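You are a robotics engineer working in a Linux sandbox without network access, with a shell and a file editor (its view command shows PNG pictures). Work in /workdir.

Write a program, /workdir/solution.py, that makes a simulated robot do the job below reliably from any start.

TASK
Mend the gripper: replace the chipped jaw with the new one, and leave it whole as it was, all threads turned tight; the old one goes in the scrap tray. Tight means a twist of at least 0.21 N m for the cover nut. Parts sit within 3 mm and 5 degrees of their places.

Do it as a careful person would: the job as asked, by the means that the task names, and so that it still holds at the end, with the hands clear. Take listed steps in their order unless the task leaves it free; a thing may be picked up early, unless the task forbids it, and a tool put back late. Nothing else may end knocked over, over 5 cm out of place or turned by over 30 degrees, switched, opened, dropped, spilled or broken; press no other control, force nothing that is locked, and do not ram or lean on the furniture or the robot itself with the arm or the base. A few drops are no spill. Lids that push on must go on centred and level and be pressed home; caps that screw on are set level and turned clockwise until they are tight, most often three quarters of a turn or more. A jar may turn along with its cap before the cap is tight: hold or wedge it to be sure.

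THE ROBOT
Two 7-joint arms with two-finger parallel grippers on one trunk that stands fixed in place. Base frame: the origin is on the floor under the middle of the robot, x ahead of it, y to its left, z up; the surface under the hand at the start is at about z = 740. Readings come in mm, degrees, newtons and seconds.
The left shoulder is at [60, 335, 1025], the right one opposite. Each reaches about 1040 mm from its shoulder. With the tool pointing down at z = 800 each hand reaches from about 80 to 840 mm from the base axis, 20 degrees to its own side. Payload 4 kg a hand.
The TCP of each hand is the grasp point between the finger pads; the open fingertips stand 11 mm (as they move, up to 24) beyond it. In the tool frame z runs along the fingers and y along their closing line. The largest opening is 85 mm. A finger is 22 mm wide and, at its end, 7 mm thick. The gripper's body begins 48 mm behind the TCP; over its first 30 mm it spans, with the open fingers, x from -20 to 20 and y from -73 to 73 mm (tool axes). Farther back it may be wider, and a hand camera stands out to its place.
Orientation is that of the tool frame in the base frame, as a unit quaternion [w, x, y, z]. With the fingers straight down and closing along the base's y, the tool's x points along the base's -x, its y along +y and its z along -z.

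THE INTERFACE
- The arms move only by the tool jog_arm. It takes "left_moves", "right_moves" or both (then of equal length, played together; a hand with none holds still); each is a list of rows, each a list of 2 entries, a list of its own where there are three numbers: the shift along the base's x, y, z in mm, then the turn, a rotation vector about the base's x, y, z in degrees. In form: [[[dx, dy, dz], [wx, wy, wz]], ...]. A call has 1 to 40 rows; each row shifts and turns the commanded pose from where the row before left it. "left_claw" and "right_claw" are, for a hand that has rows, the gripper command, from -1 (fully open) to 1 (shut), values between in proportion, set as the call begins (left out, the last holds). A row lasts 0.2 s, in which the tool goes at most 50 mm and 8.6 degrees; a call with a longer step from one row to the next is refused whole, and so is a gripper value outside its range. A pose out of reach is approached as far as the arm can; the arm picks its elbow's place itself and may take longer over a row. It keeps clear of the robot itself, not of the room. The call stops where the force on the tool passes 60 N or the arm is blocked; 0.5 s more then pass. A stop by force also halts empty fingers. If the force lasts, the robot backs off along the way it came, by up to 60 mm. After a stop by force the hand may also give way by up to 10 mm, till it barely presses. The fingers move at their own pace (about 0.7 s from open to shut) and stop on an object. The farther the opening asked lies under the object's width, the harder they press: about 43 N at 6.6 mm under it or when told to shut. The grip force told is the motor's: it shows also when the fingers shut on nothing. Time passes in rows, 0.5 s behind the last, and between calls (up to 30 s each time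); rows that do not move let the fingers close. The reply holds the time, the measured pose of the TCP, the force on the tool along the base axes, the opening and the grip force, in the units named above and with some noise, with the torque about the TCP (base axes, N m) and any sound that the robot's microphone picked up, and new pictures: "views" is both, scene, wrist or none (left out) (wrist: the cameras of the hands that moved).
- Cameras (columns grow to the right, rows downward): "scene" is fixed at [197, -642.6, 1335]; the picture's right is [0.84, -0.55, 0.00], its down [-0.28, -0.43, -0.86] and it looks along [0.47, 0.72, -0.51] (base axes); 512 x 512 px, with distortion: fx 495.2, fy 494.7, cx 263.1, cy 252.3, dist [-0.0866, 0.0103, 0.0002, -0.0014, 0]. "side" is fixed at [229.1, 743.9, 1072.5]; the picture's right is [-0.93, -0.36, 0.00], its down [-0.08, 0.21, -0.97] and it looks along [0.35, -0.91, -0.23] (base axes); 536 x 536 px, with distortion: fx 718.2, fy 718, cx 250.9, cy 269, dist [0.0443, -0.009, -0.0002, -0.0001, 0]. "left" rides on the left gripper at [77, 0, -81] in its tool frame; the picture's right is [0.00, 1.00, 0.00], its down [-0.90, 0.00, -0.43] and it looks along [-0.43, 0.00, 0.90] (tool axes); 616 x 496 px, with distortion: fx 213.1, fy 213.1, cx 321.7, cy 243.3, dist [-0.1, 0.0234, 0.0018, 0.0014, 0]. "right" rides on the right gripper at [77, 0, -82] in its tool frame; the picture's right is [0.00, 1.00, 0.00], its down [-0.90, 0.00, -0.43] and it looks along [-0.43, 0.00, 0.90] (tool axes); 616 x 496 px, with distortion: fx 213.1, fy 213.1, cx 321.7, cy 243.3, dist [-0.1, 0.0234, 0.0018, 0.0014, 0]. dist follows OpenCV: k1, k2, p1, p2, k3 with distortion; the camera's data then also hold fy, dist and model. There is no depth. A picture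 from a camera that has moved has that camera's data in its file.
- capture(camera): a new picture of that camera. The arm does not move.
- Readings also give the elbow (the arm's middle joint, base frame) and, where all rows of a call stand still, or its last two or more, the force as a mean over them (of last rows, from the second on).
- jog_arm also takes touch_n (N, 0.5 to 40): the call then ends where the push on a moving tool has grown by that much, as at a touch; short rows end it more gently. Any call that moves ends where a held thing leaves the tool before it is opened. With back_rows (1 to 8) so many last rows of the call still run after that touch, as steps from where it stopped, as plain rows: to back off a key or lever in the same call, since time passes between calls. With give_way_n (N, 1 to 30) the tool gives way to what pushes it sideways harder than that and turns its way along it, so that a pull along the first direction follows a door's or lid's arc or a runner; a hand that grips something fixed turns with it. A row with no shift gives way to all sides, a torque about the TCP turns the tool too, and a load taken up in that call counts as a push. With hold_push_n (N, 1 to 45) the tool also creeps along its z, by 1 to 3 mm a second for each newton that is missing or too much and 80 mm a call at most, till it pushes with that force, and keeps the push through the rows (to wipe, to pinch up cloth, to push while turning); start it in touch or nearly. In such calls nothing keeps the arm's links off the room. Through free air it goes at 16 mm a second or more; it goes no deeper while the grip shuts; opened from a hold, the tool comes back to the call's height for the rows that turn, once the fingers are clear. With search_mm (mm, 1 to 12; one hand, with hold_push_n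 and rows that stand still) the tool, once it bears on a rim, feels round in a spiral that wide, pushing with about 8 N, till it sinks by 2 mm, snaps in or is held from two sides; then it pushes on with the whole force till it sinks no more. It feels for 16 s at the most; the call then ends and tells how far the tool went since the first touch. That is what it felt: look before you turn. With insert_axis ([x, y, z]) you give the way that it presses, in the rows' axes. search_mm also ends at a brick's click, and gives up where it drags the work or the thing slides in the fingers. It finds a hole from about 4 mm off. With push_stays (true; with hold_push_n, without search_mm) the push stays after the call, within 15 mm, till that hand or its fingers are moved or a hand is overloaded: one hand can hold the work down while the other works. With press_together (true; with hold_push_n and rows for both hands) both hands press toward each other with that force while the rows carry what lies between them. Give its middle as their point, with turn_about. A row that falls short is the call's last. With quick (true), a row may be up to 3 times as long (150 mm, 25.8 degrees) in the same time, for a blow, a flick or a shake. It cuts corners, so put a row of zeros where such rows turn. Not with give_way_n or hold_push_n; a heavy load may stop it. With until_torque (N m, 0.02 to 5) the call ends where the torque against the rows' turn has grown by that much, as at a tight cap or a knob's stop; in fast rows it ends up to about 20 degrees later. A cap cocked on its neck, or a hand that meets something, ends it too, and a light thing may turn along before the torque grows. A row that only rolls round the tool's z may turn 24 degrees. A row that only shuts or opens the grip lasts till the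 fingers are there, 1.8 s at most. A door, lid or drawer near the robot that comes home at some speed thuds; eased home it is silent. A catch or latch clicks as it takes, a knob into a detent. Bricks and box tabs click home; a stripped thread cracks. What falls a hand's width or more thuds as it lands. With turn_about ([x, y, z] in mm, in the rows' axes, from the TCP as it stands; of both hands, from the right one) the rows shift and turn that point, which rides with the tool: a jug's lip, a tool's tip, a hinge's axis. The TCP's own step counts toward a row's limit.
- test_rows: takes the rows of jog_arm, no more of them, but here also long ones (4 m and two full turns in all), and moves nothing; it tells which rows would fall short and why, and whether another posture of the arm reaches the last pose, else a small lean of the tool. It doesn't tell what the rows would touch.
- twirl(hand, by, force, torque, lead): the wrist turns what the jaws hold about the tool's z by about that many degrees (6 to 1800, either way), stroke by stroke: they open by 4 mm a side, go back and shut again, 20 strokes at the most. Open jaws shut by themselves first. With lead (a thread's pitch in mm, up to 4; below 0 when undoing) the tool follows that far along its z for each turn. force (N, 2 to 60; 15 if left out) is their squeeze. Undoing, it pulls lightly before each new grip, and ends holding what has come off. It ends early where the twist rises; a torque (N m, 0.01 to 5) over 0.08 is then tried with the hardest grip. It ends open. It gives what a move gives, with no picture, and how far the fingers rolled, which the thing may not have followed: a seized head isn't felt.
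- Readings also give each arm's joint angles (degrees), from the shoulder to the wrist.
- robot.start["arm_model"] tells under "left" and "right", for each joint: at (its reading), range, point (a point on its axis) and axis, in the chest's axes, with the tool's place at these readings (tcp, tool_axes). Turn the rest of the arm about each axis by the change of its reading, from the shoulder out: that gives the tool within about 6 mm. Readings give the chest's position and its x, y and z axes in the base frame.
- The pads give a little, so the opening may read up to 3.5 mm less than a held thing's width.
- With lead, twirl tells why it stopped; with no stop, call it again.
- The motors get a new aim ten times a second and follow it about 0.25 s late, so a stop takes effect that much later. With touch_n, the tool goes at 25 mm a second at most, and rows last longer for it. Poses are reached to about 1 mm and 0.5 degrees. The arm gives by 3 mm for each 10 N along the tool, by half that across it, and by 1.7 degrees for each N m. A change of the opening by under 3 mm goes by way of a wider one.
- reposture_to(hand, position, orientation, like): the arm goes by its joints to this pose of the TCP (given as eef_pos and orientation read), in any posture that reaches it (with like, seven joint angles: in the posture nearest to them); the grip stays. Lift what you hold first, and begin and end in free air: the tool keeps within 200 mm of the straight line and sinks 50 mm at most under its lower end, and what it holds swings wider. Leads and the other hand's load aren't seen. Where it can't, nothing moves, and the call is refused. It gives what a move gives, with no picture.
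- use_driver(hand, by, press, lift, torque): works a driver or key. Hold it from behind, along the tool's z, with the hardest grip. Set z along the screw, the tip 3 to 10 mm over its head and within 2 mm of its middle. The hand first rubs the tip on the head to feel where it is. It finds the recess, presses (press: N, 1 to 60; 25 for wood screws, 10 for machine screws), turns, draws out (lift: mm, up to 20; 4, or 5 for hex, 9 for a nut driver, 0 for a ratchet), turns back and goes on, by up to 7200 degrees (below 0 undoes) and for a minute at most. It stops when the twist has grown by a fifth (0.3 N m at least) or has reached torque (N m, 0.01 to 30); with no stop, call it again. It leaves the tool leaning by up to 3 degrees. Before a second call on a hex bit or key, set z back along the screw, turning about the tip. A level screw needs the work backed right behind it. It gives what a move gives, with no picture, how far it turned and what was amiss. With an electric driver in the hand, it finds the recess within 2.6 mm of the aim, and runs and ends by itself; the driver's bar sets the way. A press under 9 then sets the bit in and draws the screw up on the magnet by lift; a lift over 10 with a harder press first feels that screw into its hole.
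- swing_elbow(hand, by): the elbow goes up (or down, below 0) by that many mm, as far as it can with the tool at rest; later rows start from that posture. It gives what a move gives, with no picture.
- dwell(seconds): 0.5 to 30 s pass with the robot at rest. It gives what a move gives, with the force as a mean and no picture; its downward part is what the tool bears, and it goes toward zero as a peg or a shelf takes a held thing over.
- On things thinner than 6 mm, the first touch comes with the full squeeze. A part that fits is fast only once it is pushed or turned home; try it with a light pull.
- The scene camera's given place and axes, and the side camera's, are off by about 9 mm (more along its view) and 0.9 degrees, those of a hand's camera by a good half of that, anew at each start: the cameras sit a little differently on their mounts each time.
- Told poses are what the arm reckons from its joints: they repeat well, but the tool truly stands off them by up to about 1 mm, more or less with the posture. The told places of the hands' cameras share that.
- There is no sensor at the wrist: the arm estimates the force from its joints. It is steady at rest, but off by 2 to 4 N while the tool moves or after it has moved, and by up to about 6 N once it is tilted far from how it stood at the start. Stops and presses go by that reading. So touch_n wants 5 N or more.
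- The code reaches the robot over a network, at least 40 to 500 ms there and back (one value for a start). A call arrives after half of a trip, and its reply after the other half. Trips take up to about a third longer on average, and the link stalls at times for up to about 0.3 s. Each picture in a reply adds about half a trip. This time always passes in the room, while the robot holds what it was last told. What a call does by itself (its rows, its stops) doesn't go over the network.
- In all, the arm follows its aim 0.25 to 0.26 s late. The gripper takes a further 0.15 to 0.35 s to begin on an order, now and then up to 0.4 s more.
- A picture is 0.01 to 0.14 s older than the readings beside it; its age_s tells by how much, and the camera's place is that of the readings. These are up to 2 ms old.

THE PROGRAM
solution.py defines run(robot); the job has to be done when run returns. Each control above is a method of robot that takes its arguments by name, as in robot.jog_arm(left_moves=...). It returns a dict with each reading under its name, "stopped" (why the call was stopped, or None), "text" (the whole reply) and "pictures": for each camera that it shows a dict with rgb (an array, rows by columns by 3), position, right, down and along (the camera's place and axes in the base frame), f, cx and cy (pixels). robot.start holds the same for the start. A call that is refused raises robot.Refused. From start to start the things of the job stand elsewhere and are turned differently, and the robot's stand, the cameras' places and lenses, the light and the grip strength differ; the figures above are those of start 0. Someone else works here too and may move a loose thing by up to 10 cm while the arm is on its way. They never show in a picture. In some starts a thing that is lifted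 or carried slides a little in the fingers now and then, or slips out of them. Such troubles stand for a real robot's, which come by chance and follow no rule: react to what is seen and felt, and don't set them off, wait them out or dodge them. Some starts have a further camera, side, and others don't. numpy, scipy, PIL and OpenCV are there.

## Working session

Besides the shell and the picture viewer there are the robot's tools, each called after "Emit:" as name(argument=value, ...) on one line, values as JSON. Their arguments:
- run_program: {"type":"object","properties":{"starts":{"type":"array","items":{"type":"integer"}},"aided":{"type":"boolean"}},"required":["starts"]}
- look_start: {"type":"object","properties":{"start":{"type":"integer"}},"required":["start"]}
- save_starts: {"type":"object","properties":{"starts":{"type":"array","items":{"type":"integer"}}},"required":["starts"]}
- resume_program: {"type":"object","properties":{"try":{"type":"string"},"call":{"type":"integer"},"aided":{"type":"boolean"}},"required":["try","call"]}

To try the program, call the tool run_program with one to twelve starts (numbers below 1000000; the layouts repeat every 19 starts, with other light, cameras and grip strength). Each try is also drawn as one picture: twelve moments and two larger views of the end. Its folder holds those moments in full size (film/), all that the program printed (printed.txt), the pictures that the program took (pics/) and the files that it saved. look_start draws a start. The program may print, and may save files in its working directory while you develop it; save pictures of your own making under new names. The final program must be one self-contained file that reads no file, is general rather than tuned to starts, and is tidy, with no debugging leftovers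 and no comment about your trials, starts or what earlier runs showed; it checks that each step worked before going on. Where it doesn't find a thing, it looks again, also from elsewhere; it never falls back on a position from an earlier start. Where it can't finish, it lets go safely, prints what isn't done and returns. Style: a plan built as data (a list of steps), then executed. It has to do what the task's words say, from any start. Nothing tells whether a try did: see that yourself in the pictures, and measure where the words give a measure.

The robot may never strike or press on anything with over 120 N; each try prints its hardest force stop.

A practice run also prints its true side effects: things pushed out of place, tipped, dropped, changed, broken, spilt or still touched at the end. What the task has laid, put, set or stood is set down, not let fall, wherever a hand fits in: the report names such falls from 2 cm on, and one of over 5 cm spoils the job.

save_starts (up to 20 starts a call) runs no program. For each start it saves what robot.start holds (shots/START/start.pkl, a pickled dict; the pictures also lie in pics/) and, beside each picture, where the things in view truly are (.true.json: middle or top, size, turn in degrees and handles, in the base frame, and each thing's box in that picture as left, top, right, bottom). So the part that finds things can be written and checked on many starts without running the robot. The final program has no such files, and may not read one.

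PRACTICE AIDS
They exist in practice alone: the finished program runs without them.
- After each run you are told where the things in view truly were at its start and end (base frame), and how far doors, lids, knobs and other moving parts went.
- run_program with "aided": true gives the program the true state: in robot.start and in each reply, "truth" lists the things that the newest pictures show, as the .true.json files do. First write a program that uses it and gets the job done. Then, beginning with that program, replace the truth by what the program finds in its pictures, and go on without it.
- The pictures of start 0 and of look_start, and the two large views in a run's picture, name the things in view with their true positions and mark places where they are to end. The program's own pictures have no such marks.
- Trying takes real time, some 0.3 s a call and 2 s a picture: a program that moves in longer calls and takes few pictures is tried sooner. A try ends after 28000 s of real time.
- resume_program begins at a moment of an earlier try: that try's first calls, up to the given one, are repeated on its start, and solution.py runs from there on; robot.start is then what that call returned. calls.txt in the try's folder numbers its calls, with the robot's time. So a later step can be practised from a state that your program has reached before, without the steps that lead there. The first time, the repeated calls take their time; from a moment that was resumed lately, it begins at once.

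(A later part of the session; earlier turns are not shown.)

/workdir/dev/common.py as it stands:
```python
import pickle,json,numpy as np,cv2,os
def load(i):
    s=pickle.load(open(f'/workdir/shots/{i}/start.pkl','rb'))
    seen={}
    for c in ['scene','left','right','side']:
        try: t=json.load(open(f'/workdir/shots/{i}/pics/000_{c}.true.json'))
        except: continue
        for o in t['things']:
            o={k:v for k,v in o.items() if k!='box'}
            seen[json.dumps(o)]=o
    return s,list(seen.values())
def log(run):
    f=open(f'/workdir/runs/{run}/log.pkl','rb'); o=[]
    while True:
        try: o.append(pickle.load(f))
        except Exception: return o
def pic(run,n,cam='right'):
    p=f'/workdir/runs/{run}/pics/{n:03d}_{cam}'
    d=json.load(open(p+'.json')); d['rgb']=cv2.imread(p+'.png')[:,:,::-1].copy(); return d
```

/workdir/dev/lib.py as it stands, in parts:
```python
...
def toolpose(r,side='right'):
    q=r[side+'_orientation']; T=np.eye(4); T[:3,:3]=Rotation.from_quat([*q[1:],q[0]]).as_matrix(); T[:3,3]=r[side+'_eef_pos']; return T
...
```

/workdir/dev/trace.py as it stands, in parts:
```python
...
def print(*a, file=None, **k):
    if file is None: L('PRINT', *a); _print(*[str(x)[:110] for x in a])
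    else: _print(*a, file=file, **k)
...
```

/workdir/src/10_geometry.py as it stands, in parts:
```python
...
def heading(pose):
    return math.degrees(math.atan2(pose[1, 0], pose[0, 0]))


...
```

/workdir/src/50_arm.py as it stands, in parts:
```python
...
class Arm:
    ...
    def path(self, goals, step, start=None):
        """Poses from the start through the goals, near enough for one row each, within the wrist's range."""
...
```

```bash
cd /workdir && cat dev/trace.py dev/lib.py dev/sub.py dev/lg.sh dev/build.sh; ls dev runs
```

```text
# ======== development tracing (not part of the final program)
import pickle, time, sys, traceback
np.set_printoptions(precision=1, suppress=True, linewidth=200)
TN = {'first nut': 'cover nut', 'second nut': 'cover nut', 'cover': 'gripper cover', 'wedge': 'drive wedge', 'good jaw': 'gripper jaw', 'new jaw': 'new jaw', 'chipped jaw': 'chipped jaw', 'tray': 'scrap tray'}
class D: truth = None; f = None; t0 = time.time(); clock = 0; pics = 0; fitter = None; robot = None; depth = 0; hook = None
def L(*a): print(f'[{D.robot.n} {D.clock:.0f}s {time.time() - D.t0:.0f}r]', ' ' * D.depth, *a, file=D.f)
def P(T): return f'{T[:3, 3]} h{heading(T):.1f} l{lean(T[:3, 2]):.1f}'
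def err(name, T):
    m = apply(T, THINGS[name].shape.middle); c = [o for o in D.truth or [] if o['name'] == TN.get(name)]
    if not c: return ''
    o = min(c, key=lambda o: np.linalg.norm(m - o['centre']))
    return f"ERR {m - o['centre']} yaw {wrapped(heading(T) - o['yaw']):.1f} tilt {o['tilt']}"
class Rec:
    def __init__(s, robot):
        s._r = robot; s.start = robot.start; s.Refused = robot.Refused; s.n = 0
        s._f = open('log.pkl', 'wb'); s._put('start', {}, robot.start)
    def _put(s, name, k, r):
        r = dict(r); r['pictures'] = list(r.get('pictures') or {})
        pickle.dump((s.n, '', name, k, r), s._f); s._f.flush()
    def __getattr__(s, name):
        f = getattr(s._r, name)
        def call(**k):
            r = f(**k); s.n += 1; s._put(name, k, r); D.clock = r.get('clock', D.clock)
            if name == 'capture': D.truth = r.get('truth'); D.pics += 1
            if name == 'test_rows' and 'short' in r['text']: L('test_rows', r['text'][:150])
            elif r.get('stopped') or r.get('heard') or 'search_mm' in k or 'out of reach' in r['text']:
                L(name, [x for x in k if 'moves' not in x], r.get('right_eef_pos'), 'F', r.get('right_contact_force'), 'T', r.get('right_wrist_torque'), 'w', r.get('right_grip_width'), '|', str(r['stopped'])[:130], r.get('heard') or '', [l[:160] for l in r['text'].split('\n') if 'out of reach' in l])
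            return r
        return call
def wrap(owner, name, before=None, after=None):
    f = owner[name] if isinstance(owner, dict) else getattr(owner, name)
    def g(*a, **k):
        if before: before(*a, **k)
        D.depth += 1
        try: r = f(*a, **k)
        finally: D.depth -= 1
        if after: after(r, *a, **k)
        return r
    if isinstance(owner, dict): owner[name] = g
    else: setattr(owner, name, g)
def note(kind, name, views, pose):
    b = D.fitter.bench
    pickle.dump(dict(kind=kind, name=name, n=D.robot.n, views=[v.meta for v in views], pose=pose, where=dict(b.where), held=b.held, in_hand=b.in_hand, mount=b.arm.mount_error), D.notes); D.notes.flush()
def _look(v, arm): v.meta = dict(pic=D.pics, tool=arm.pose, opening=arm.opening, truth=D.truth)
wrap(Arm, 'look', after=_look)
wrap(Fitter, '__init__', after=lambda r, s, robot: setattr(D, 'fitter', s))
wrap(globals(), 'likeness', after=lambda r, views, shape, pose, others: L(f'likeness {r:.2f}', [v.meta['pic'] for v in views], P(pose)))
wrap(Bench, 'find_gripper', after=lambda r, b: L('mount', P(b.arm.mount_error), {n: P(p) for n, p in b.where.items() if n not in AS_FOUND or n == 'housing'}))
wrap(Bench, 'locate', after=lambda r, b, name, *g: (L('LOCATED', name, P(b.where[name]), err(name, b.where[name])), note('locate', name, b.views, b.where[name])))
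wrap(Bench, 'search', before=lambda b, name, near, span: L('SEARCH', name, near))
wrap(Bench, 'realign', after=lambda r, b, name, view: (L('realign', name, P(b.where[name])), note('realign', name, [view], b.where[name])))
wrap(Fitter, 'choose_way', after=lambda w, f, name, place: L('WAY', name, w.place, 'grip', P(w.grip.pose), round(w.grip.width), 'goal', P(w.goal), [(round(np.linalg.norm(t)), round(s)) for t, s in map(f.arm.angles, (f.bench.where[name] @ w.grip.pose, w.goal @ w.grip.pose))]))
wrap(Fitter, 'check_hold', before=lambda f, v: L('hold was', P(f.bench.in_hand), err(f.bench.held, f.arm.pose @ f.bench.in_hand), 'w', f.arm.opening),
     after=lambda r, f, v: (L('hold now', P(f.bench.in_hand), err(f.bench.held, f.arm.pose @ f.bench.in_hand)), note('hold', f.bench.held, [v], f.arm.pose @ f.bench.in_hand)))
wrap(Fitter, 'lower', after=lambda r, f, name, goal, *a, **k: L('LOWERED', name, r, (f.bench.where[name] - goal)[:3, 3]))
wrap(Fitter, 'is_on_thread', before=lambda f: setattr(D, 'z', f.arm.pose[2, 3]), after=lambda r, f: L('thread', r, round(f.arm.pose[2, 3] - D.z, 1), f.arm.reading('contact_force'), f.arm.opening))
_print = print
def print(*a, file=None, **k):
    if file is None: L('PRINT', *a); _print(*[str(x)[:110] for x in a])
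    else: _print(*a, file=file, **k)
_run = run
def run(robot):
    D.f = open('log.txt', 'w', buffering=1); D.notes = open('notes.pkl', 'wb'); D.robot = Rec(robot)
    try: _run(D.robot)
    except Exception: L(traceback.format_exc()); raise
import glob,sys
from common import *
for _f in sorted(glob.glob('/workdir/src/*.py')): exec(compile(open(_f).read(),_f,'exec'))
def toolpose(r,side='right'):
    q=r[side+'_orientation']; T=np.eye(4); T[:3,:3]=Rotation.from_quat([*q[1:],q[0]]).as_matrix(); T[:3,3]=r[side+'_eef_pos']; return T
def frames(run):
    """(n, tag, picture, tool, opening, truth) of each hand picture of a logged run"""
    L=log(run); mount=inverse(toolpose(L[0][4]))@View(pic(run,0),np.eye(4),np.eye(4),85).told
    ids=iter(sorted(int(os.path.basename(f).split('_')[0]) for f in glob.glob(f'/workdir/runs/{run}/pics/*_right.png'))[1:])
    for n,tag,name,k,r in L:
        if 'right_grip_width' in r: w=r['right_grip_width']
        if n and 'right' in r['pictures']:
            p=pic(run,next(ids)); yield n,tag,p,View(p,np.eye(4),np.eye(4),85).told@inverse(mount),w,r.get('truth')
def draw(view,items,scale=3,box=None,text=''):
    im=cv2.resize(view.rgb[:,:,::-1].clip(0,255).astype(np.uint8),None,fx=scale,fy=scale,interpolation=cv2.INTER_CUBIC)
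    for i,(s,T) in enumerate(items):
        _,px,_=view.outline(s,T,items[:i]+items[i+1:])
        for p in (px+.5)*scale-.5: cv2.circle(im,(int(round(p[0])),int(round(p[1]))),1,(255,0,255),-1)
    if box is not None: im=im[int(box[1]*scale):int(box[3]*scale),int(box[0]*scale):int(box[2]*scale)].copy()
    cv2.putText(im,text,(4,14),0,.5,(0,255,255),1)
    return im
def sheet(ims,cols,out):
    h=max(i.shape[0] for i in ims);w=max(i.shape[1] for i in ims)
    W=np.zeros((h*((len(ims)+cols-1)//cols),w*cols,3),np.uint8)
    for k,i in enumerate(ims): W[k//cols*h:k//cols*h+i.shape[0],k%cols*w:k%cols*w+i.shape[1]]=i
    cv2.imwrite('/workdir/my/'+out,W)
def tru(t,name): return [o for o in t if o['name']==name]
np.set_printoptions(precision=2,suppress=True,linewidth=170)
SE={'good':(JAW,turn(z=180)@shift(35,0,52)),'old':(CHIPPED_JAW,shift(35,0,52)),'wedge':(WEDGE,shift(z=34)),'cover':(COVER,shift(z=72)),'n1':(NUT,shift(0,44,80)),'n2':(NUT,shift(0,-44,80))}
WHOLE=merged([(HOUSING,np.eye(4)),*SE.values()],4)
SH={'gripper jaw':JAW,'new jaw':JAW,'chipped jaw':CHIPPED_JAW,'drive wedge':WEDGE,'gripper cover':COVER,'cover nut':NUT,'scrap tray':TRAY}
def true_things(t):
    o=[]
    for x in t:
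        if x['name'] in SH: s=SH[x['name']]; o.append((x['name'],s,shift(*x['centre'])@turn(z=x['yaw'])@shift(*-s.middle)))
        if x['name']=='leaflet': o.append(('leaflet',LEAFLET,shift(*x['centre'])@turn(z=x['yaw']+90)@shift(31,0,-133)))
    return o
def run_calib(run):
    F=list(frames(run)); c=tru(log(run)[0][4]['truth'],'gripper cover')[0]['centre']; U=shift(c[0],c[1],740)@turn(z=-90)
    V=[View(p,np.eye(4),T,w) for n,tag,p,T,w,t in F if tag=='calib']
    E,U2=calibrate(V,WHOLE,shift(3,-3,1)@U@turn(z=2))
    return F,V,E,U,U2
def notes(run):
    f=open(f'/workdir/runs/{run}/notes.pkl','rb'); o=[]
    while True:
        try: o.append(pickle.load(f))
        except Exception: return o
@functools.cache
def pic_ids(run): return sorted(int(os.path.basename(f).split('_')[0]) for f in glob.glob(f'/workdir/runs/{run}/pics/*_right.png'))
def nviews(run,n): return [View(pic(run,pic_ids(run)[m['pic']]),n['mount'],m['tool'],m['opening']) for m in n['views']]
def nothers(n): return [(THINGS[k].shape,p) for k,p in n['where'].items() if k!=n['name']]
def zoom(v,shape,pose,others,half=45,scale=4,text='',lines=True):
    c=v.project(apply(pose,shape.middle)); M=np.array([[scale,0,(half-c[0])*scale],[0,scale,(half-c[1])*scale]])
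    im=cv2.warpAffine(v.rgb[:,:,::-1].clip(0,255).astype(np.uint8),M,(2*half*scale,)*2,flags=cv2.INTER_CUBIC)
    if lines:
        for p in v.outline(shape,pose,others)[1]@M[:,:2].T+M[:,2]: cv2.circle(im,(int(round(p[0])),int(round(p[1]))),1,(255,0,255),-1)
    cv2.putText(im,text,(4,14),0,.5,(0,255,255),1); return im
def show(run,ns,out='a.png',cols=5,**k):
    sheet([zoom(v,THINGS[n['name']].shape,n['pose'],nothers(n),text=f"{n['n']} {n['kind']} {n['name']}",**k) for n in notes(run) if n['n'] in ns and n['kind']!='realign' for v in nviews(run,n)],cols,out)
def survey_of(run,count=9):
    n=notes(run)[0]; F=list(itertools.islice(frames(run),count))
    return [View(p,n['mount'],T,w) for _,_,p,T,w,t in F],n['where'],[o for f in F for o in f[5]]
def sub(path, old, new, count=1):
    path='/workdir/src/'+path if not path.startswith('/') else path
    s=open(path).read(); assert s.count(old)>=1, old; open(path,'w').write(s.replace(old,new,count))
def between(path, a, b, new):
    path='/workdir/src/'+path
    s=open(path).read(); i=s.index(a); j=s.index(b,i); open(path,'w').write(s[:i]+new+s[j:])
#!/bin/sh
# usage: lg.sh run from_call [to_call]
awk -F'[[ ]' -v a=$2 -v b=${3:-99999} '!/^\[/ || ($2>=a && $2<=b)' /workdir/runs/$1/log.txt | grep -v "thread True" | sed 's/stopped in row \([0-9]*\) (right hand): the force on the tool changed.*/touch row \1/; s/  */ /g; s/ [0-9]*s [0-9]*r\]/]/; s/stopped in row [0-9]* (right hand): //' | cut -c1-200
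#!/bin/sh
# usage: build.sh [extra dev files...]
cd /workdir; cat src/*.py "$@" > solution.py; python -c "import solution" && wc -l solution.py
dev:
aided1.py
base.py
build.sh
calib.pkl
colours.pkl
common.py
fitshape.py
fitwedge.py
holds.py
holdset.pkl
holdset.py
joint.py
lg.sh
lib.py
mont.py
nutturn.py
rec.py
slides.py
sub.py
t1.py
t2.py
t3.py
t4.py
t5.py
t6.py
t7.py
t_hold.py
t_hold2.py
tight.py
trace.py

runs:
002_start13
003_start13
004_start13
005_start13
006_start13
007_start13
008_start0
008_start1
008_start12
008_start17
008_start3
008_start5
008_start7
008_start8
009_start13
010_start1
011_start0
011_start10
011_start11
011_start13
011_start14
011_start15
011_start16
011_start2
011_start3
011_start4
011_start6
011_start9
```

```bash
cd /workdir && cat dev/t_hold.py dev/holds.py; dev/lg.sh runs/011_start0 1 70 2>/dev/null | cut -c1-170 | head -80
```

```text
import sys,time,collections; sys.path.insert(0,'/workdir/dev')
from holds import *
from multiprocessing import Pool
H=[n for n in pickle.load(open('/workdir/dev/holdset.pkl','rb')) if not (n['run']=='011_start6' and 380<n['n']<420) and not('nut' in n['name'] and n['n']<250)]
def one(a):
    n,up=a
    v=nviews(n['run'],n)[0]; tool=v.hand[0][1]; shape=THINGS[n['name']].shape; pose=shift(z=up)@n['nominal']; others=nothers(n)
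    if 'cover'==n['name'] and n['views'][0]['opening']<26.3: pose=pose@turn(z=-7)
    t=time.time(); e=Evidence(v,others)
    slid=np.array([shift(z=-d)@pose for d in range(-4,40,2)])
    lk=np.array([likeness([v],shape,T,others) for T in slid]); sc=e.scores(shape,slid)
    best=slid[[*np.argsort(-sc)[:2],*np.argsort(-lk)[:2]]]
    swung=climb([e],shape,best,leeway(z=2)+leeway(pitch=8,axes=tool),60)[0]
    play=leeway(0.4,0.4,0.4,0.2,0.4,0.3,axes=tool)
    fits=[fit_pose([v],shape,T,others,play) for T in (pose,*best,swung)]
    return dict(run=n['run'][9:],n=n['n'],name=n['name'],up=up,sc=e.scores(shape,np.array(fits)),lk=np.array([likeness([v],shape,T,others) for T in fits]),em=np.array([edge_match([v],shape,T,others) for T in fits]),err=[terr(n,T) for T in (pose,*fits[1:])],t=time.time()-t)
if __name__=='__main__':
    rng=np.random.default_rng(0)
    R=[r for r in Pool(2).map(one,[(n,0) for n in H]+[(n,rng.uniform(3,{'jaw':25,'nut':8,'ver':12,'dge':12}[n['name'][-3:]])) for n in H[::2]]) if r['err'][0] is not None]; pickle.dump(R,open('/workdir/my/th.pkl','wb'))
import sys,re; sys.path.insert(0,'/workdir/dev')
from lib import *
TN = {'first nut': 'cover nut', 'second nut': 'cover nut', 'cover': 'gripper cover', 'wedge': 'drive wedge', 'good jaw': 'gripper jaw', 'new jaw': 'new jaw', 'chipped jaw': 'chipped jaw', 'tray': 'scrap tray'}
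def terr(n,T):
    m=apply(T,THINGS[n['name']].shape.middle); c=tru(n['views'][-1]['truth'],TN[n['name']])
    if not c: return None
    o=min(c,key=lambda o:np.linalg.norm(m-o['centre'])); return np.r_[m-o['centre'],lean(T[:3,2])-o['tilt'],(heading(T)-o['yaw']+90)%180-90,o['tilt']]
if __name__=='__main__':
    import collections
    R=collections.defaultdict(list)
    for d in sorted(glob.glob(f'/workdir/runs/{sys.argv[1]}_*')):
        run=os.path.basename(d)
        for n in notes(run):
            if n['kind'] in('hold','locate') and n['n']<700:
                e=terr(n,n['pose'])
                if e is not None: R[n['kind'],TN[n['name']]].append((run[9:],n['n'],e))
    for k in sorted(R):
        E=np.array([e for _,_,e in R[k]]); print(k,len(E),'median abs',np.median(abs(E),0)[:5],'90%',np.percentile(abs(E),90,0)[:5])
        bad=[(r,n,e[:4].round(1).tolist()) for r,n,e in R[k] if np.hypot(*e[:2])>2.5+2*('tray' in k[1]) or abs(e[2])>3.5 or abs(e[3])>5]
        print('    bad',len(bad),bad[:9])
```

```bash
cd /workdir && dev/lg.sh 011_start0 1 520 | grep -v likeness | cut -c1-175 | sed -n '1,12p;60,150p'
```

```text
[19] mount [-0.2 0.7 -1.9] h-0.0 l0.4 {'housing': '[589.8 -99.7 739.8] h-90.1 l0.0', 'leaflet': '[ 916.5 -121.3 743. ] h-3.3 l0.0', 'tray': '[612.2 201.7 738.5] h90.0 l0.0', '
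[23] LOCATED first nut [545.8 -99.7 819.8] h-90.1 l0.0 ERR [-0.2 0.3 -0.2] yaw -0.1 tilt 0
[24] WAY first nut bench grip [-0. 0. 31.6] h120.0 l180.0 29 goal [469.8 -39.7 739.8] h-90.1 l0.0 [(0, 4), (0, -6)]
[33] jog_arm ['touch_n'] [545.4, -99.6, 851.9] F [-3.2, 3.5, 0.8] T [-0.29, -0.1, 0.0] w 28.5 | touch row 3
[39] jog_arm ['touch_n'] [546.0, -100.1, 853.7] F [-5.5, 0.5, -0.7] T [0.08, -0.21, 0.28] w 30.0 | touch row 3
[45] jog_arm ['touch_n'] [545.8, -100.0, 853.3] F [-4.2, 3.0, 0.3] T [-0.23, -0.03, -0.04] w 28.5 | touch row 3
[51] jog_arm ['touch_n'] [545.6, -99.7, 854.0] F [-2.3, 1.1, 0.0] T [-0.09, 0.33, 0.1] w 30.0 | touch row 3
[57] jog_arm ['touch_n'] [546.4, -100.4, 855.2] F [-4.1, 1.1, 1.4] T [0.0, 0.08, 0.13] w 28.9 | touch row 3
[63] jog_arm ['touch_n'] [546.0, -100.1, 855.6] F [-4.6, 0.6, -0.4] T [-0.13, 0.37, 0.1] w 30.0 | touch row 3
[69] jog_arm ['touch_n'] [546.5, -100.5, 856.6] F [-5.1, 1.9, -0.9] T [-0.31, 0.14, 0.06] w 28.9 | touch row 3
[75] jog_arm ['touch_n'] [546.1, -100.0, 856.8] F [-3.8, 1.3, 0.0] T [-0.15, 0.09, 0.08] w 29.6 | touch row 3
[87] thread False 5.6 [-0.5, -0.1, 0.0] 29.6
[248] LOCATED chipped jaw [ 590. -135. 791.8] h-89.1 l0.0 ERR [ 0. 0. -0.2] yaw 0.9 tilt 0
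[249] WAY chipped jaw tray grip [13.5 0. 59. ] h180.0 l172.0 20 goal [599.2 177.3 741.2] h-119.1 l0.0 [(8, 71), (8, 18)]
[255] hold was [ 5.2 0. 60.3] h180.0 l172.0 ERR [-0.3 0. 0.4] yaw 0.2 tilt 0 w 20.1
[255] hold now [ 4.9 0.1 60.6] h-180.0 l171.1 ERR [-0.2 0.3 0.1] yaw 0.2 tilt 0
[259] hold was [ 4.9 0.1 60.6] h-180.0 l171.1 ERR [ 0.8 -0.1 0. ] yaw 0.2 tilt 1 w 20.1
[259] hold now [ 4.9 -0.3 61.5] h-180.0 l171.7 ERR [ 0.3 -0. -0.9] yaw 0.2 tilt 1
[259] realign tray [611.2 201.1 737.2] h89.7 l0.0
[261] jog_arm ['touch_n'] [593.0, 165.2, 805.5] F [0.4, 0.5, -0.8] T [-0.07, 0.29, 0.18] w 20.1 | touch row 9
[261] LOWERED chipped jaw True [ 0.4 -0.1 4.1]
[267] LOCATED tray [610.9 201.1 736. ] h89.9 l0.0 ERR [ 0.9 1.1 -3.5] yaw 179.9 tilt 0
[271] LOCATED chipped jaw [599.2 177.6 742.8] h-119.8 l0.0 ERR [ 0.2 0.6 -1.1] yaw -0.8 tilt 0
[275] LOCATED new jaw [728. -85.9 739.8] h87.2 l0.0 ERR [ 0. 0.1 -0.2] yaw 0.2 tilt 0
[276] WAY new jaw seat grip [ 9. 0. 58.6] h180.0 l164.0 20 goal [ 589.7 -134.1 791.8] h-90.1 l0.0 [(16, -114), (16, 70)]
[282] hold was [24.8 0. 53.9] h180.0 l164.0 ERR [ 0.2 0.2 -0.6] yaw 0.5 tilt 0 w 20.1
[282] hold now [24.3 0.4 53.2] h-179.9 l164.3 ERR [-0.3 0.3 0.2] yaw 0.4 tilt 0
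[286] hold was [24.3 0.4 53.2] h-179.9 l164.3 ERR [ 1. -0. 0.9] yaw -0.3 tilt 1 w 20.1
[286] hold now [25.7 -0.1 53.9] h179.9 l162.9 ERR [ 0.5 0.2 -0.1] yaw -0.1 tilt 1
[286] realign housing [590.1 -99.7 739.8] h-90.3 l0.0
[288] jog_arm ['touch_n'] [589.7, -141.4, 851.1] F [1.7, 0.9, 0.0] T [0.03, 0.03, 0.11] w 20.1 | touch row 13
[288] LOWERED new jaw True [-0.2 1.4 0.3]
[294] LOCATED new jaw [ 589.7 -133.3 791.8] h-90.4 l0.0 ERR [-0.3 0.7 -0.2] yaw 0.6 tilt 0
[298] LOCATED good jaw [589.6 -64.7 791.8] h90.2 l0.0 ERR [-0.4 0.3 -0.2] yaw 0.2 tilt 0
[302] LOCATED wedge [ 469.2 -220.5 739.8] h-89.9 l0.0 ERR [-0.8 0.5 -0.2] yaw 0.1 tilt 0
[303] WAY wedge seat grip [-0. 0. 65.2] h150.0 l180.0 14 goal [590.1 -99.7 773.8] h-90.3 l0.0 [(0, 44), (0, 36)]
[309] hold was [ 0. -0. 65.2] h150.0 l180.0 ERR [ 0.7 -0.1 -1. ] yaw 0.0 tilt 1 w 14.1
[309] hold now [-0. -0.3 64.4] h150.0 l179.7 ERR [ 0.4 0.1 -0.2] yaw -0.0 tilt 1
[313] hold was [-0. -0.3 64.4] h150.0 l179.7 ERR [ 0.2 0.9 -0.2] yaw -0.4 tilt 0 w 14.1
[313] hold now [-0.3 -0.1 64.3] h150.1 l179.2 ERR [ 0.4 0.8 -0.1] yaw -0.5 tilt 0
[313] realign housing [589.9 -99.5 739.8] h-90.1 l0.0
[315] jog_arm ['touch_n'] [590.0, -99.9, 838.5] F [2.1, 0.9, 1.8] T [-0.18, 0.23, 0.18] w 14.1 | touch row 21
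[315] LOWERED wedge True [0.1 0.3 0.4]
[321] LOCATED wedge [589.7 -99.8 773.8] h-90.0 l0.0 ERR [-0.3 0.2 -0.2] yaw -0.0 tilt 0
[325] LOCATED cover [ 390.7 -138.8 739.8] h-96.8 l0.0 ERR [-0.3 0.2 -0.2] yaw 0.2 tilt 0
[326] WAY cover seat grip [-0. 0. 33.6] h150.0 l180.0 28 goal [589.9 -99.5 811.8] h-90.1 l0.0 [(0, 23), (0, 36)]
[332] hold was [ 0. -0. 33.6] h150.0 l180.0 ERR [-0.1 -0. 14.5] yaw 7.2 tilt 0 w 0.0
[332] PRINT Setback: the cover slipped out of the fingers.
[333] jog_arm [] [391.0, -138.9, 788.2] F [-0.3, -0.6, 2.7] T [-0.05, -0.06, 0.04] w 0.0 | the held thing left the tool; the commanded pose is now the measured one []
[337] LOCATED cover [ 392.2 -139.3 739.8] h-104.9 l0.0 ERR [ 0.2 0.7 -0.2] yaw 0.1 tilt 0
[338] WAY cover seat grip [-0. 0. 33.6] h150.0 l180.0 28 goal [589.9 -99.5 811.8] h-90.1 l0.0 [(0, 15), (0, 36)]
[344] hold was [ 0. -0. 33.6] h150.0 l180.0 ERR [ 0.2 -0.1 -0.8] yaw 6.1 tilt 0 w 25.8
[344] hold now [-0.7 -0.3 33.7] h150.5 l177.5 ERR [-0.1 0. -0.9] yaw 5.7 tilt 0
[348] hold was [-0.7 -0.3 33.7] h150.5 l177.5 ERR [ 0.4 0.5 -1.1] yaw 5.7 tilt 3 w 25.8
[348] hold now [-0.8 -0.4 33.1] h151.0 l177.3 ERR [ 0.3 0.5 -0.5] yaw 5.1 tilt 3
[348] realign housing [589.9 -99.3 739.8] h-90.2 l0.0
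[350] jog_arm ['touch_n'] [590.0, -99.8, 899.4] F [0.1, 0.7, -1.4] T [-0.01, -0.01, 0.25] w 25.8 | touch row 5
[351] jog_arm ['hold_push_n', 'search_mm', 'insert_axis'] [589.7, -97.0, 862.9] F [0.8, -1.1, -1.3] T [0.07, 0.08, 0.34] w 25.8 | it sank and bears again, or is held from two 
[352] jog_arm ['hold_push_n', 'search_mm', 'insert_axis'] [590.0, -100.1, 844.5] F [-0.7, 1.9, 0.4] T [-0.13, 0.09, 0.14] w 25.8 | it sank and bears again, or is held from two
[352] LOWERED cover True [-0.2 -1.1 -0.4]
[358] LOCATED cover [589.7 -99.9 811.8] h-89.9 l0.0 ERR [-0.3 0.1 -0.2] yaw 1.1 tilt 0
[362] LOCATED second nut [ 610.8 -239.3 739.8] h-90.2 l0.0 ERR [-0.2 0.7 -0.2] yaw -47.2 tilt 0
[363] WAY second nut seat grip [-0. 0. 31.6] h120.0 l180.0 29 goal [633.9 -99.4 825.8] h-90.2 l0.0 [(0, 20), (0, 7)]
[369] hold was [ 0. 0. 31.6] h120.0 l180.0 ERR [ 0.4 0.4 -0.3] yaw -47.0 tilt 0 w 28.5
[369] hold now [-0.1 -0.1 29.8] h120.0 l178.8 ERR [0.4 0.6 1.5] yaw -47.0 tilt 0
[373] hold was [-0.1 -0.1 29.8] h120.0 l178.8 ERR [0.9 0.5 0.8] yaw -47.2 tilt 1 w 28.5
[373] hold now [ 0.5 -0.3 30.1] h120.0 l178.1 ERR [0.9 0.7 0.5] yaw -47.2 tilt 1
[373] realign housing [589.8 -99.6 739.8] h-89.9 l0.0
[375] jog_arm ['touch_n'] [634.9, -99.8, 857.0] F [0.6, 0.0, 2.2] T [-0.17, 0.04, 0.07] w 28.5 | touch row 8
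[375] LOWERED second nut True [ 0.4 -0. 1.1]
[421] jog_arm ['until_torque'] [634.0, -100.0, 849.0] F [2.1, -1.9, 1.2] T [0.1, 0.2, 0.29] w 30.0 | the torque grew by the amount asked; the commanded pose is now the measure
[424] twirl ['hand', 'by', 'force', 'torque', 'lead'] [634.0, -100.1, 851.3] F [0.4, 0.8, 1.0] T [-0.1, 0.15, 0.08] w 44.1 | the twist at the wrist rose to the torque asked fo
[429] LOCATED second nut [633.6 -99.8 819.8] h-89.9 l0.0 ERR [-0.4 0.2 -0.2] yaw -7.9 tilt 0
[433] LOCATED first nut [469.8 -39.7 739.8] h-89.9 l0.0 ERR [-0.2 0.3 -0.2] yaw -56.9 tilt 0
[434] WAY first nut seat grip [-0. 0. 31.6] h120.0 l180.0 29 goal [545.8 -99.6 825.8] h-89.9 l0.0 [(0, -6), (0, 4)]
[440] hold was [ 0. 0. 31.6] h120.0 l180.0 ERR [ 0.3 0.5 -0.4] yaw -56.1 tilt 0 w 29.6
[440] hold now [ 0.1 -0.2 31.5] h120.0 l179.4 ERR [ 0.2 0.6 -0.3] yaw -56.1 tilt 0
[444] hold was [ 0.1 -0.2 31.5] h120.0 l179.4 ERR [ 0.9 0.6 -0.2] yaw -56.0 tilt 0 w 29.6
[444] hold now [-0.7 -0.3 30.1] h119.9 l176.4 ERR [0.8 0.7 1.2] yaw -55.9 tilt 0
[444] realign housing [589.8 -99.7 739.8] h-90.1 l0.0
[446] jog_arm ['touch_n'] [545.8, -100.4, 857.8] F [0.9, -0.2, 2.4] T [0.08, 0.02, 0.1] w 29.3 | touch row 8
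[447] jog_arm ['hold_push_n', 'search_mm', 'insert_axis'] [546.8, -99.8, 857.6] F [-0.9, -0.3, 2.2] T [-0.17, -0.04, 0.01] w 28.5 | it sank and bears again, or is held from tw
[448] hold was [-0.7 -0.3 30.1] h119.9 l176.4 ERR [1.4 0.9 1.5] yaw -48.6 tilt 0 w 28.5
[448] hold now [-1. -0.4 29.2] h119.9 l174.3 ERR [1.4 1. 2.4] yaw -48.6 tilt 0
[448] LOWERED first nut False [1.1 0.4 2.6]
[449] jog_arm ['touch_n'] [546.8, -99.8, 857.6] F [0.0, 1.1, -1.0] T [-0.2, -0.04, 0.16] w 28.5 | touch row 4
[449] PRINT Setback: the arm stopped on its way (touch row 4
[450] jog_arm ['touch_n'] [546.7, -99.9, 858.1] F [-0.7, 1.5, -0.7] T [-0.27, 0.13, 0.11] w 28.5 | touch row 4
[451] jog_arm ['touch_n'] [546.7, -99.9, 858.1] F [-0.2, 1.4, 0.4] T [-0.25, 0.09, 0.11] w 28.5 | touch row 3
[457] LOCATED first nut [545.8 -99.7 825.7] h-90.1 l0.0 ERR [-0.2 0.3 -0.3] yaw -49.1 tilt 0
[458] WAY first nut seat grip [-0. 0. 31.6] h120.0 l180.0 29 goal [545.8 -99.6 825.8] h-90.1 l0.0 [(0, 4), (0, 4)]
[467] thread False 5.1 [-0.6, -0.1, -0.6] 29.6
[469] hold was [ 0. 0. 31.6] h120.0 l180.0 ERR [-0.3 0. -2.6] yaw -39.9 tilt 0 w 29.6
[469] hold now [-0.2 0.1 31.2] h120.0 l179.6 ERR [-0.2 -0. -2.2] yaw -39.9 tilt 0
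[473] hold was [-0.2 0.1 31.2] h120.0 l179.6 ERR [ 0.1 0.4 -2.1] yaw -40.2 tilt 0 w 29.6
[473] hold now [ 0.3 -0.2 28.6] h120.0 l178.6 ERR [0.1 0.7 0.5] yaw -40.2 tilt 0
[473] realign housing [589.9 -99.4 739.8] h-90.2 l0.0
[475] jog_arm ['touch_n'] [546.4, -100.1, 855.4] F [1.8, 1.4, 2.9] T [-0.09, 0.39, 0.18] w 29.3 | touch row 8
[475] LOWERED first nut True [ 0.2 -1. 1. ]
```

```bash
cd /workdir && cat dev/nutturn.py; cat > /tmp/a.py <<'E'
import sys; sys.path.insert(0,'/workdir/dev')
from lib import *
import collections
C=collections.Counter()
for d in sorted(glob.glob('/workdir/runs/011_*')):
    run=os.path.basename(d)
    for n,_,name,k,r in log(run):
        if name=='twirl':
            print(run[9:],n,r['right_eef_pos'],r['right_grip_width'],r['stopped'], [l for l in r['text'].split('\n') if 'roll' in l][:2])
E
python /tmp/a.py | cut -c1-330
```

```text
import sys; sys.path.insert(0,'/workdir/dev')
from holds import *
for d in sorted(glob.glob(f'/workdir/runs/{sys.argv[1]}_*')):
    run=os.path.basename(d); N=notes(run); L=log(run)
    for a,b in zip([n for n in N if n['kind']!='realign'],[n for n in N if n['kind']!='realign'][1:]):
        tw=[x for x in L[a['n']:b['n']] if x[2]=='twirl']
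        if a['kind']=='hold' and tw:
            y=[min(tru(n['views'][-1]['truth'],'cover nut'),key=lambda o:np.linalg.norm(n['pose'][:3,3]-o['centre']))['yaw'] for n in (a,b)]
            rolls=0; prev=None
            for i in range(a['n'],tw[0][0]):
                k,r=L[i][3],L[i][4]
                if 'until_torque' in k: rolls+=(heading(toolpose(L[i-1][4]))-heading(toolpose(r))+20)%360-20
            print(run,a['name'],y,'past',round(wrapped(y[0]-y[1])),'own',round(rolls-2160),'twirl',[round(wrapped(heading(toolpose(L[x[0]-1][4]))-heading(toolpose(x[4]))-90)+90) for x in tw],'grip',L[tw[0][0]-3][4]['right_grip_force'],[x[4].get('heard') for x in tw])
0 424 [634.0, -100.1, 851.3] 44.1 the twist at the wrist rose to the torque asked for ['fingers rolled: 1.0']
0 524 [546.3, -100.0, 850.6] 44.1 the twist at the wrist rose to the torque asked for ['fingers rolled: 1.0']
10 411 [633.7, -101.0, 851.6] 43.9 the twist at the wrist rose to the torque asked for ['fingers rolled: 2.0']
10 487 [546.6, -101.0, 854.7] 66.0 None ['fingers rolled: 180.0']
10 488 [546.3, -99.9, 857.2] 43.9 the twist at the wrist rose to the torque asked for ['fingers rolled: 0.0']
11 434 [685.1, -200.2, 851.4] 44.8 the twist at the wrist rose to the torque asked for ['fingers rolled: 23.0']
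11 510 [596.6, -200.4, 851.4] 43.7 the twist at the wrist rose to the torque asked for ['fingers rolled: 32.0']
13 416 [635.2, -49.3, 851.5] 43.9 the twist at the wrist rose to the torque asked for ['fingers rolled: 125.0']
13 492 [545.5, -50.3, 852.8] 43.9 the twist at the wrist rose to the torque asked for ['fingers rolled: 125.0']
14 441 [633.9, -200.2, 850.0] 45.2 the twist at the wrist rose to the torque asked for ['fingers rolled: 29.0']
14 517 [547.1, -197.7, 851.8] 44.0 the twist at the wrist rose to the torque asked for ['fingers rolled: 2.0']
15 411 [684.1, -50.2, 850.9] 44.7 the twist at the wrist rose to the torque asked for ['fingers rolled: 11.0']
15 622 [595.9, -51.1, 851.4] 44.1 the twist at the wrist rose to the torque asked for ['fingers rolled: 2.0']
16 510 [634.7, -50.4, 850.9] 44.4 None ['fingers rolled: 180.0']
16 511 [633.4, -51.6, 851.1] 44.0 the twist at the wrist rose to the torque asked for ['fingers rolled: 2.0']
16 587 [544.5, -51.5, 851.5] 44.8 the twist at the wrist rose to the torque asked for ['fingers rolled: 21.0']
2 477 [634.1, -100.2, 851.3] 44.0 the twist at the wrist rose to the torque asked for ['fingers rolled: 42.0']
2 553 [545.1, -100.5, 852.3] 44.8 the twist at the wrist rose to the torque asked for ['fingers rolled: 1.0']
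3 446 [632.5, -49.7, 850.8] 44.1 the twist at the wrist rose to the torque asked for ['fingers rolled: 125.0']
3 522 [545.1, -49.9, 852.8] 43.7 the twist at the wrist rose to the torque asked for ['fingers rolled: 1.0']
9 429 [635.1, -148.9, 853.0] 44.9 the twist at the wrist rose to the torque asked for ['fingers rolled: 8.0']
9 501 [546.0, -149.8, 851.7] 43.9 the twist at the wrist rose to the torque asked for ['fingers rolled: 2.0']
```

```bash
cd /workdir && cat > /tmp/b.py <<'E'
import sys; sys.path.insert(0,'/workdir/dev')
from lib import *
run=sys.argv[1]; a,b=int(sys.argv[2]),int(sys.argv[3])
for n,_,name,k,r in log(run):
    if a<=n<=b and 'right_eef_pos' in r:
        m=np.array(k.get('right_moves',[[[0]*3]*2]))
        print(n,name[:3],len(m),m[:,0].sum(0).round(1),m[:,1].sum(0).round(0),{x:round(y,2) for x,y in k.items() if isinstance(y,(int,float))},'->',r['right_eef_pos'],'h%.0f'%heading(toolpose(r)),'w',r['right_grip_width'],'F',r['right_contact_force'],'Tz',r['right_wrist_torque'][2],str(r['stopped'] or '')[:40])
E
cp /tmp/b.py dev/calls.py; python dev/calls.py 011_start0 373 425 | cut -c1-220 | sed -n '1,14p;40,60p'
```

```text
374 jog 2 [1.  0.3 0.3] [-2.  3.  0.] {} -> [634.5, -99.8, 869.5] h30 w 28.5 F [0.6, 0.2, 0.4] Tz 0.01 
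375 jog 8 [ -0.    0.  -19.9] [-0. -0. -0.] {'touch_n': 6} -> [634.9, -99.8, 857.0] h30 w 28.5 F [0.6, 0.0, 2.2] Tz 0.07 stopped in row 8 (right hand): the force
376 jog 6 [0. 0. 0.] [  -4.   -1. -123.] {'until_torque': 0.35} -> [634.7, -100.4, 856.9] h-93 w 28.5 F [1.4, -4.8, -0.6] Tz 0.07 
377 jog 1 [0. 0. 0.] [0. 0. 0.] {'right_claw': 0.13} -> [634.6, -100.3, 857.0] h-93 w 36.9 F [0.0, 2.2, 0.6] Tz 0.07 
378 jog 11 [0. 0. 0.] [  7.   2. 230.] {} -> [635.1, -100.1, 857.5] h137 w 36.9 F [-0.8, 1.4, 1.7] Tz 0.15 
379 jog 2 [-1.1  0.3 -0.2] [ 1. -2.  0.] {} -> [633.0, -99.3, 856.9] h137 w 36.9 F [1.9, 0.3, 1.8] Tz 0.12 
380 jog 1 [0. 0. 0.] [0. 0. 0.] {'right_claw': 1.0} -> [633.5, -99.6, 857.0] h137 w 30.0 F [1.6, 1.0, 1.1] Tz 0.05 
381 jog 11 [ 0.  -0.  -0.6] [   1.   -1. -230.] {'until_torque': 0.35} -> [634.1, -101.0, 856.5] h-93 w 30.0 F [0.4, -3.4, 0.6] Tz -0.01 
382 jog 1 [0. 0. 0.] [0. 0. 0.] {'right_claw': 0.13} -> [633.6, -99.6, 855.2] h-93 w 36.9 F [0.0, 0.8, 0.3] Tz 0.0 
383 jog 11 [0. 0. 0.] [ -1.   1. 230.] {} -> [633.5, -99.3, 855.6] h138 w 36.9 F [-0.1, -0.4, 0.4] Tz 0.09 
384 jog 2 [ 0.8 -0.2 -0.1] [ 0.  0. -0.] {} -> [633.7, -99.7, 855.7] h137 w 36.9 F [-0.2, -0.3, 0.2] Tz 0.14 
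385 jog 1 [0. 0. 0.] [0. 0. 0.] {'right_claw': 1.0} -> [633.6, -99.6, 856.0] h137 w 29.3 F [-2.3, -0.6, 3.0] Tz 0.07 
386 jog 11 [ 0.  -0.  -0.6] [   0.   -0. -230.] {'until_torque': 0.35} -> [634.1, -101.3, 855.2] h-93 w 28.9 F [-0.2, -3.4, 2.9] Tz 0.05 
387 jog 1 [0. 0. 0.] [0. 0. 0.] {'right_claw': 0.13} -> [634.1, -101.2, 855.1] h-93 w 36.9 F [0.6, 1.5, 0.6] Tz 0.01 
413 jog 11 [0. 0. 0.] [ -0.  -0. 230.] {} -> [634.7, -100.0, 850.9] h138 w 36.9 F [0.0, -0.8, 0.3] Tz 0.33 
414 jog 2 [-0.1  0.1  0.4] [-0.  0.  0.] {} -> [634.5, -99.6, 850.8] h137 w 36.9 F [0.4, -1.0, 0.2] Tz 0.27 
415 jog 1 [0. 0. 0.] [0. 0. 0.] {'right_claw': 1.0} -> [634.1, -99.8, 851.2] h137 w 29.6 F [-0.7, -2.0, 0.6] Tz 0.11 
416 jog 11 [-0.  -0.  -0.6] [  -0.   -0. -230.] {'until_torque': 0.35} -> [634.2, -100.6, 849.7] h-93 w 29.6 F [0.4, -3.7, 1.3] Tz 0.01 
417 jog 1 [0. 0. 0.] [0. 0. 0.] {'right_claw': 0.13} -> [634.5, -98.3, 850.6] h-93 w 37.2 F [3.3, 2.5, 1.5] Tz 0.06 
418 jog 11 [0. 0. 0.] [  0.   0. 230.] {} -> [633.3, -99.4, 849.3] h138 w 37.6 F [0.4, 1.1, 0.8] Tz 0.13 
419 jog 2 [-0.1  0.   0.3] [ 0. -0.  0.] {} -> [633.4, -99.2, 849.9] h137 w 37.6 F [0.6, 0.5, 0.4] Tz 0.19 
420 jog 1 [0. 0. 0.] [0. 0. 0.] {'right_claw': 1.0} -> [633.3, -99.3, 850.0] h137 w 29.6 F [0.6, 0.3, 1.3] Tz 0.2 
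421 jog 11 [ 0.   0.  -0.6] [   0.    0. -230.] {'until_torque': 0.35} -> [634.0, -100.0, 849.0] h-92 w 30.0 F [2.1, -1.9, 1.2] Tz 0.29 stopped in row 11 (right hand): the torq
422 jog 1 [0. 0. 0.] [0. 0. 0.] {'right_claw': 0.13} -> [634.3, -99.6, 849.3] h-91 w 36.5 F [1.8, 1.6, 0.6] Tz 0.19 
423 jog 21 [-0.2  0.5  2.3] [ -0.   0. 159.] {} -> [633.4, -100.0, 850.6] h68 w 36.9 F [0.4, 0.3, 1.6] Tz 0.06 
424 twi 1 [0 0 0] [0 0 0] {'by': 180, 'force': 40, 'torque': 0.42, 'lead': 1.0} -> [634.0, -100.1, 851.3] h63 w 44.1 F [0.4, 0.8, 1.0] Tz 0.08 the twist at the wrist rose to the torqu
425 jog 5 [ 0. -0. 42.] [0. 0. 0.] {'right_claw': 0.13} -> [634.0, -100.0, 893.8] h63 w 37.6 F [0.7, 0.0, -0.2] Tz 0.13 
```

```bash
cd /workdir && ls runs/011_start0; cat runs/011_start0/printed.txt | head -20; cat dev/tight.py | head -60; python dev/nutturn.py 011
```

```text
calls.txt
film
film.png
log.pkl
log.txt
notes.pkl
pics
printed.txt
solution.py
Setback: the arm stopped on its way (stopped in row 11 (right hand): the held thing left the tool; the command
Setback: the cover slipped out of the fingers.
Setback: the arm stopped on its way (stopped in row 4 (right hand): the force on the tool changed by as much a
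The gripper is mended.
import sys,re
for r in sys.argv[1:]:
    L=open(r+'/log.txt').read().split('\n'); o=[]
    for l in L:
        t=l.split(' ')[0]
        if t in('in','step','twirl','pull','open'):
            m=re.search(r'F \[(.*)\] Tz (\S+) w (\S+) (.*)',l); F=m[1].split()
            o.append(f"{t[0]}{m[2]}"+(f"/z{F[2]}" if t in('pull','in') else '')+('' if m[4]=='None' else '!'+(m[4] if t=='twirl' else m[4][15:17])))
        if l.startswith('LOOK nut_tight') or l.startswith('LOOK nut_done'):
            o.append(str(re.findall(r"'cover nut', \[\S+ \S+ (83\d).0\], (\S+)\.0",l)).replace("'","")+('\n' if 'done' in l else ''))
        if 'rolled' in l: o.append(re.search('rolled.*strokes: \d+',l)[0])
    print(r,' '.join(o))
011_start0 second nut [-43.0, -82.0] past 39 own 36 twirl [5] grip 43.2 [None]
011_start0 first nut [-50.0, -85.0] past 35 own 32 twirl [11] grip 42.7 [None]
011_start10 second nut [-51.0, -87.0] past 36 own 33 twirl [10] grip 43.7 [None]
011_start10 first nut [-64.0, -109.0] past 45 own 56 twirl [182, 1] grip 43.3 [None, None]
011_start11 second nut [-72.0, -113.0] past 41 own 43 twirl [28] grip 36.1 [None]
011_start11 first nut [-44.0, -82.0] past 38 own 71 twirl [7] grip 36.5 [None]
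011_start13 second nut [-66.0, -106.0] past 40 own 63 twirl [71] grip 32.5 [None]
011_start13 first nut [-62.0, -100.0] past 38 own 54 twirl [69] grip 32.7 [None]
011_start14 second nut [-76.0, -112.0] past 36 own 73 twirl [29] grip 33.2 [None]
011_start14 first nut [-48.0, -87.0] past 39 own 83 twirl [5] grip 33.6 [None]
011_start15 second nut [-52.0, -91.0] past 39 own 41 twirl [17] grip 37.7 [None]
011_start15 first nut [-43.0, -79.0] past 36 own 66 twirl [10] grip 37.2 [None]
011_start16 second nut [-73.0, -114.0] past 41 own 59 twirl [180, 7] grip 35.0 [None, None]
011_start16 first nut [-70.0, -103.0] past 33 own 27 twirl [35] grip 35.1 [None]
011_start2 second nut [-42.0, -83.0] past 41 own 62 twirl [7] grip 41.7 [None]
011_start2 first nut [-72.0, -110.0] past 38 own 55 twirl [2] grip 41.5 [None]
011_start3 second nut [-67.0, -109.0] past 42 own 55 twirl [74] grip 40.6 [None]
011_start3 first nut [-64.0, -105.0] past 41 own 61 twirl [2] grip 41.2 [None]
011_start9 second nut [-93.0, -128.0] past 35 own 57 twirl [11] grip 35.8 [None]
011_start9 first nut [-51.0, -88.0] past 37 own 28 twirl [10] grip 36.8 [None]
```

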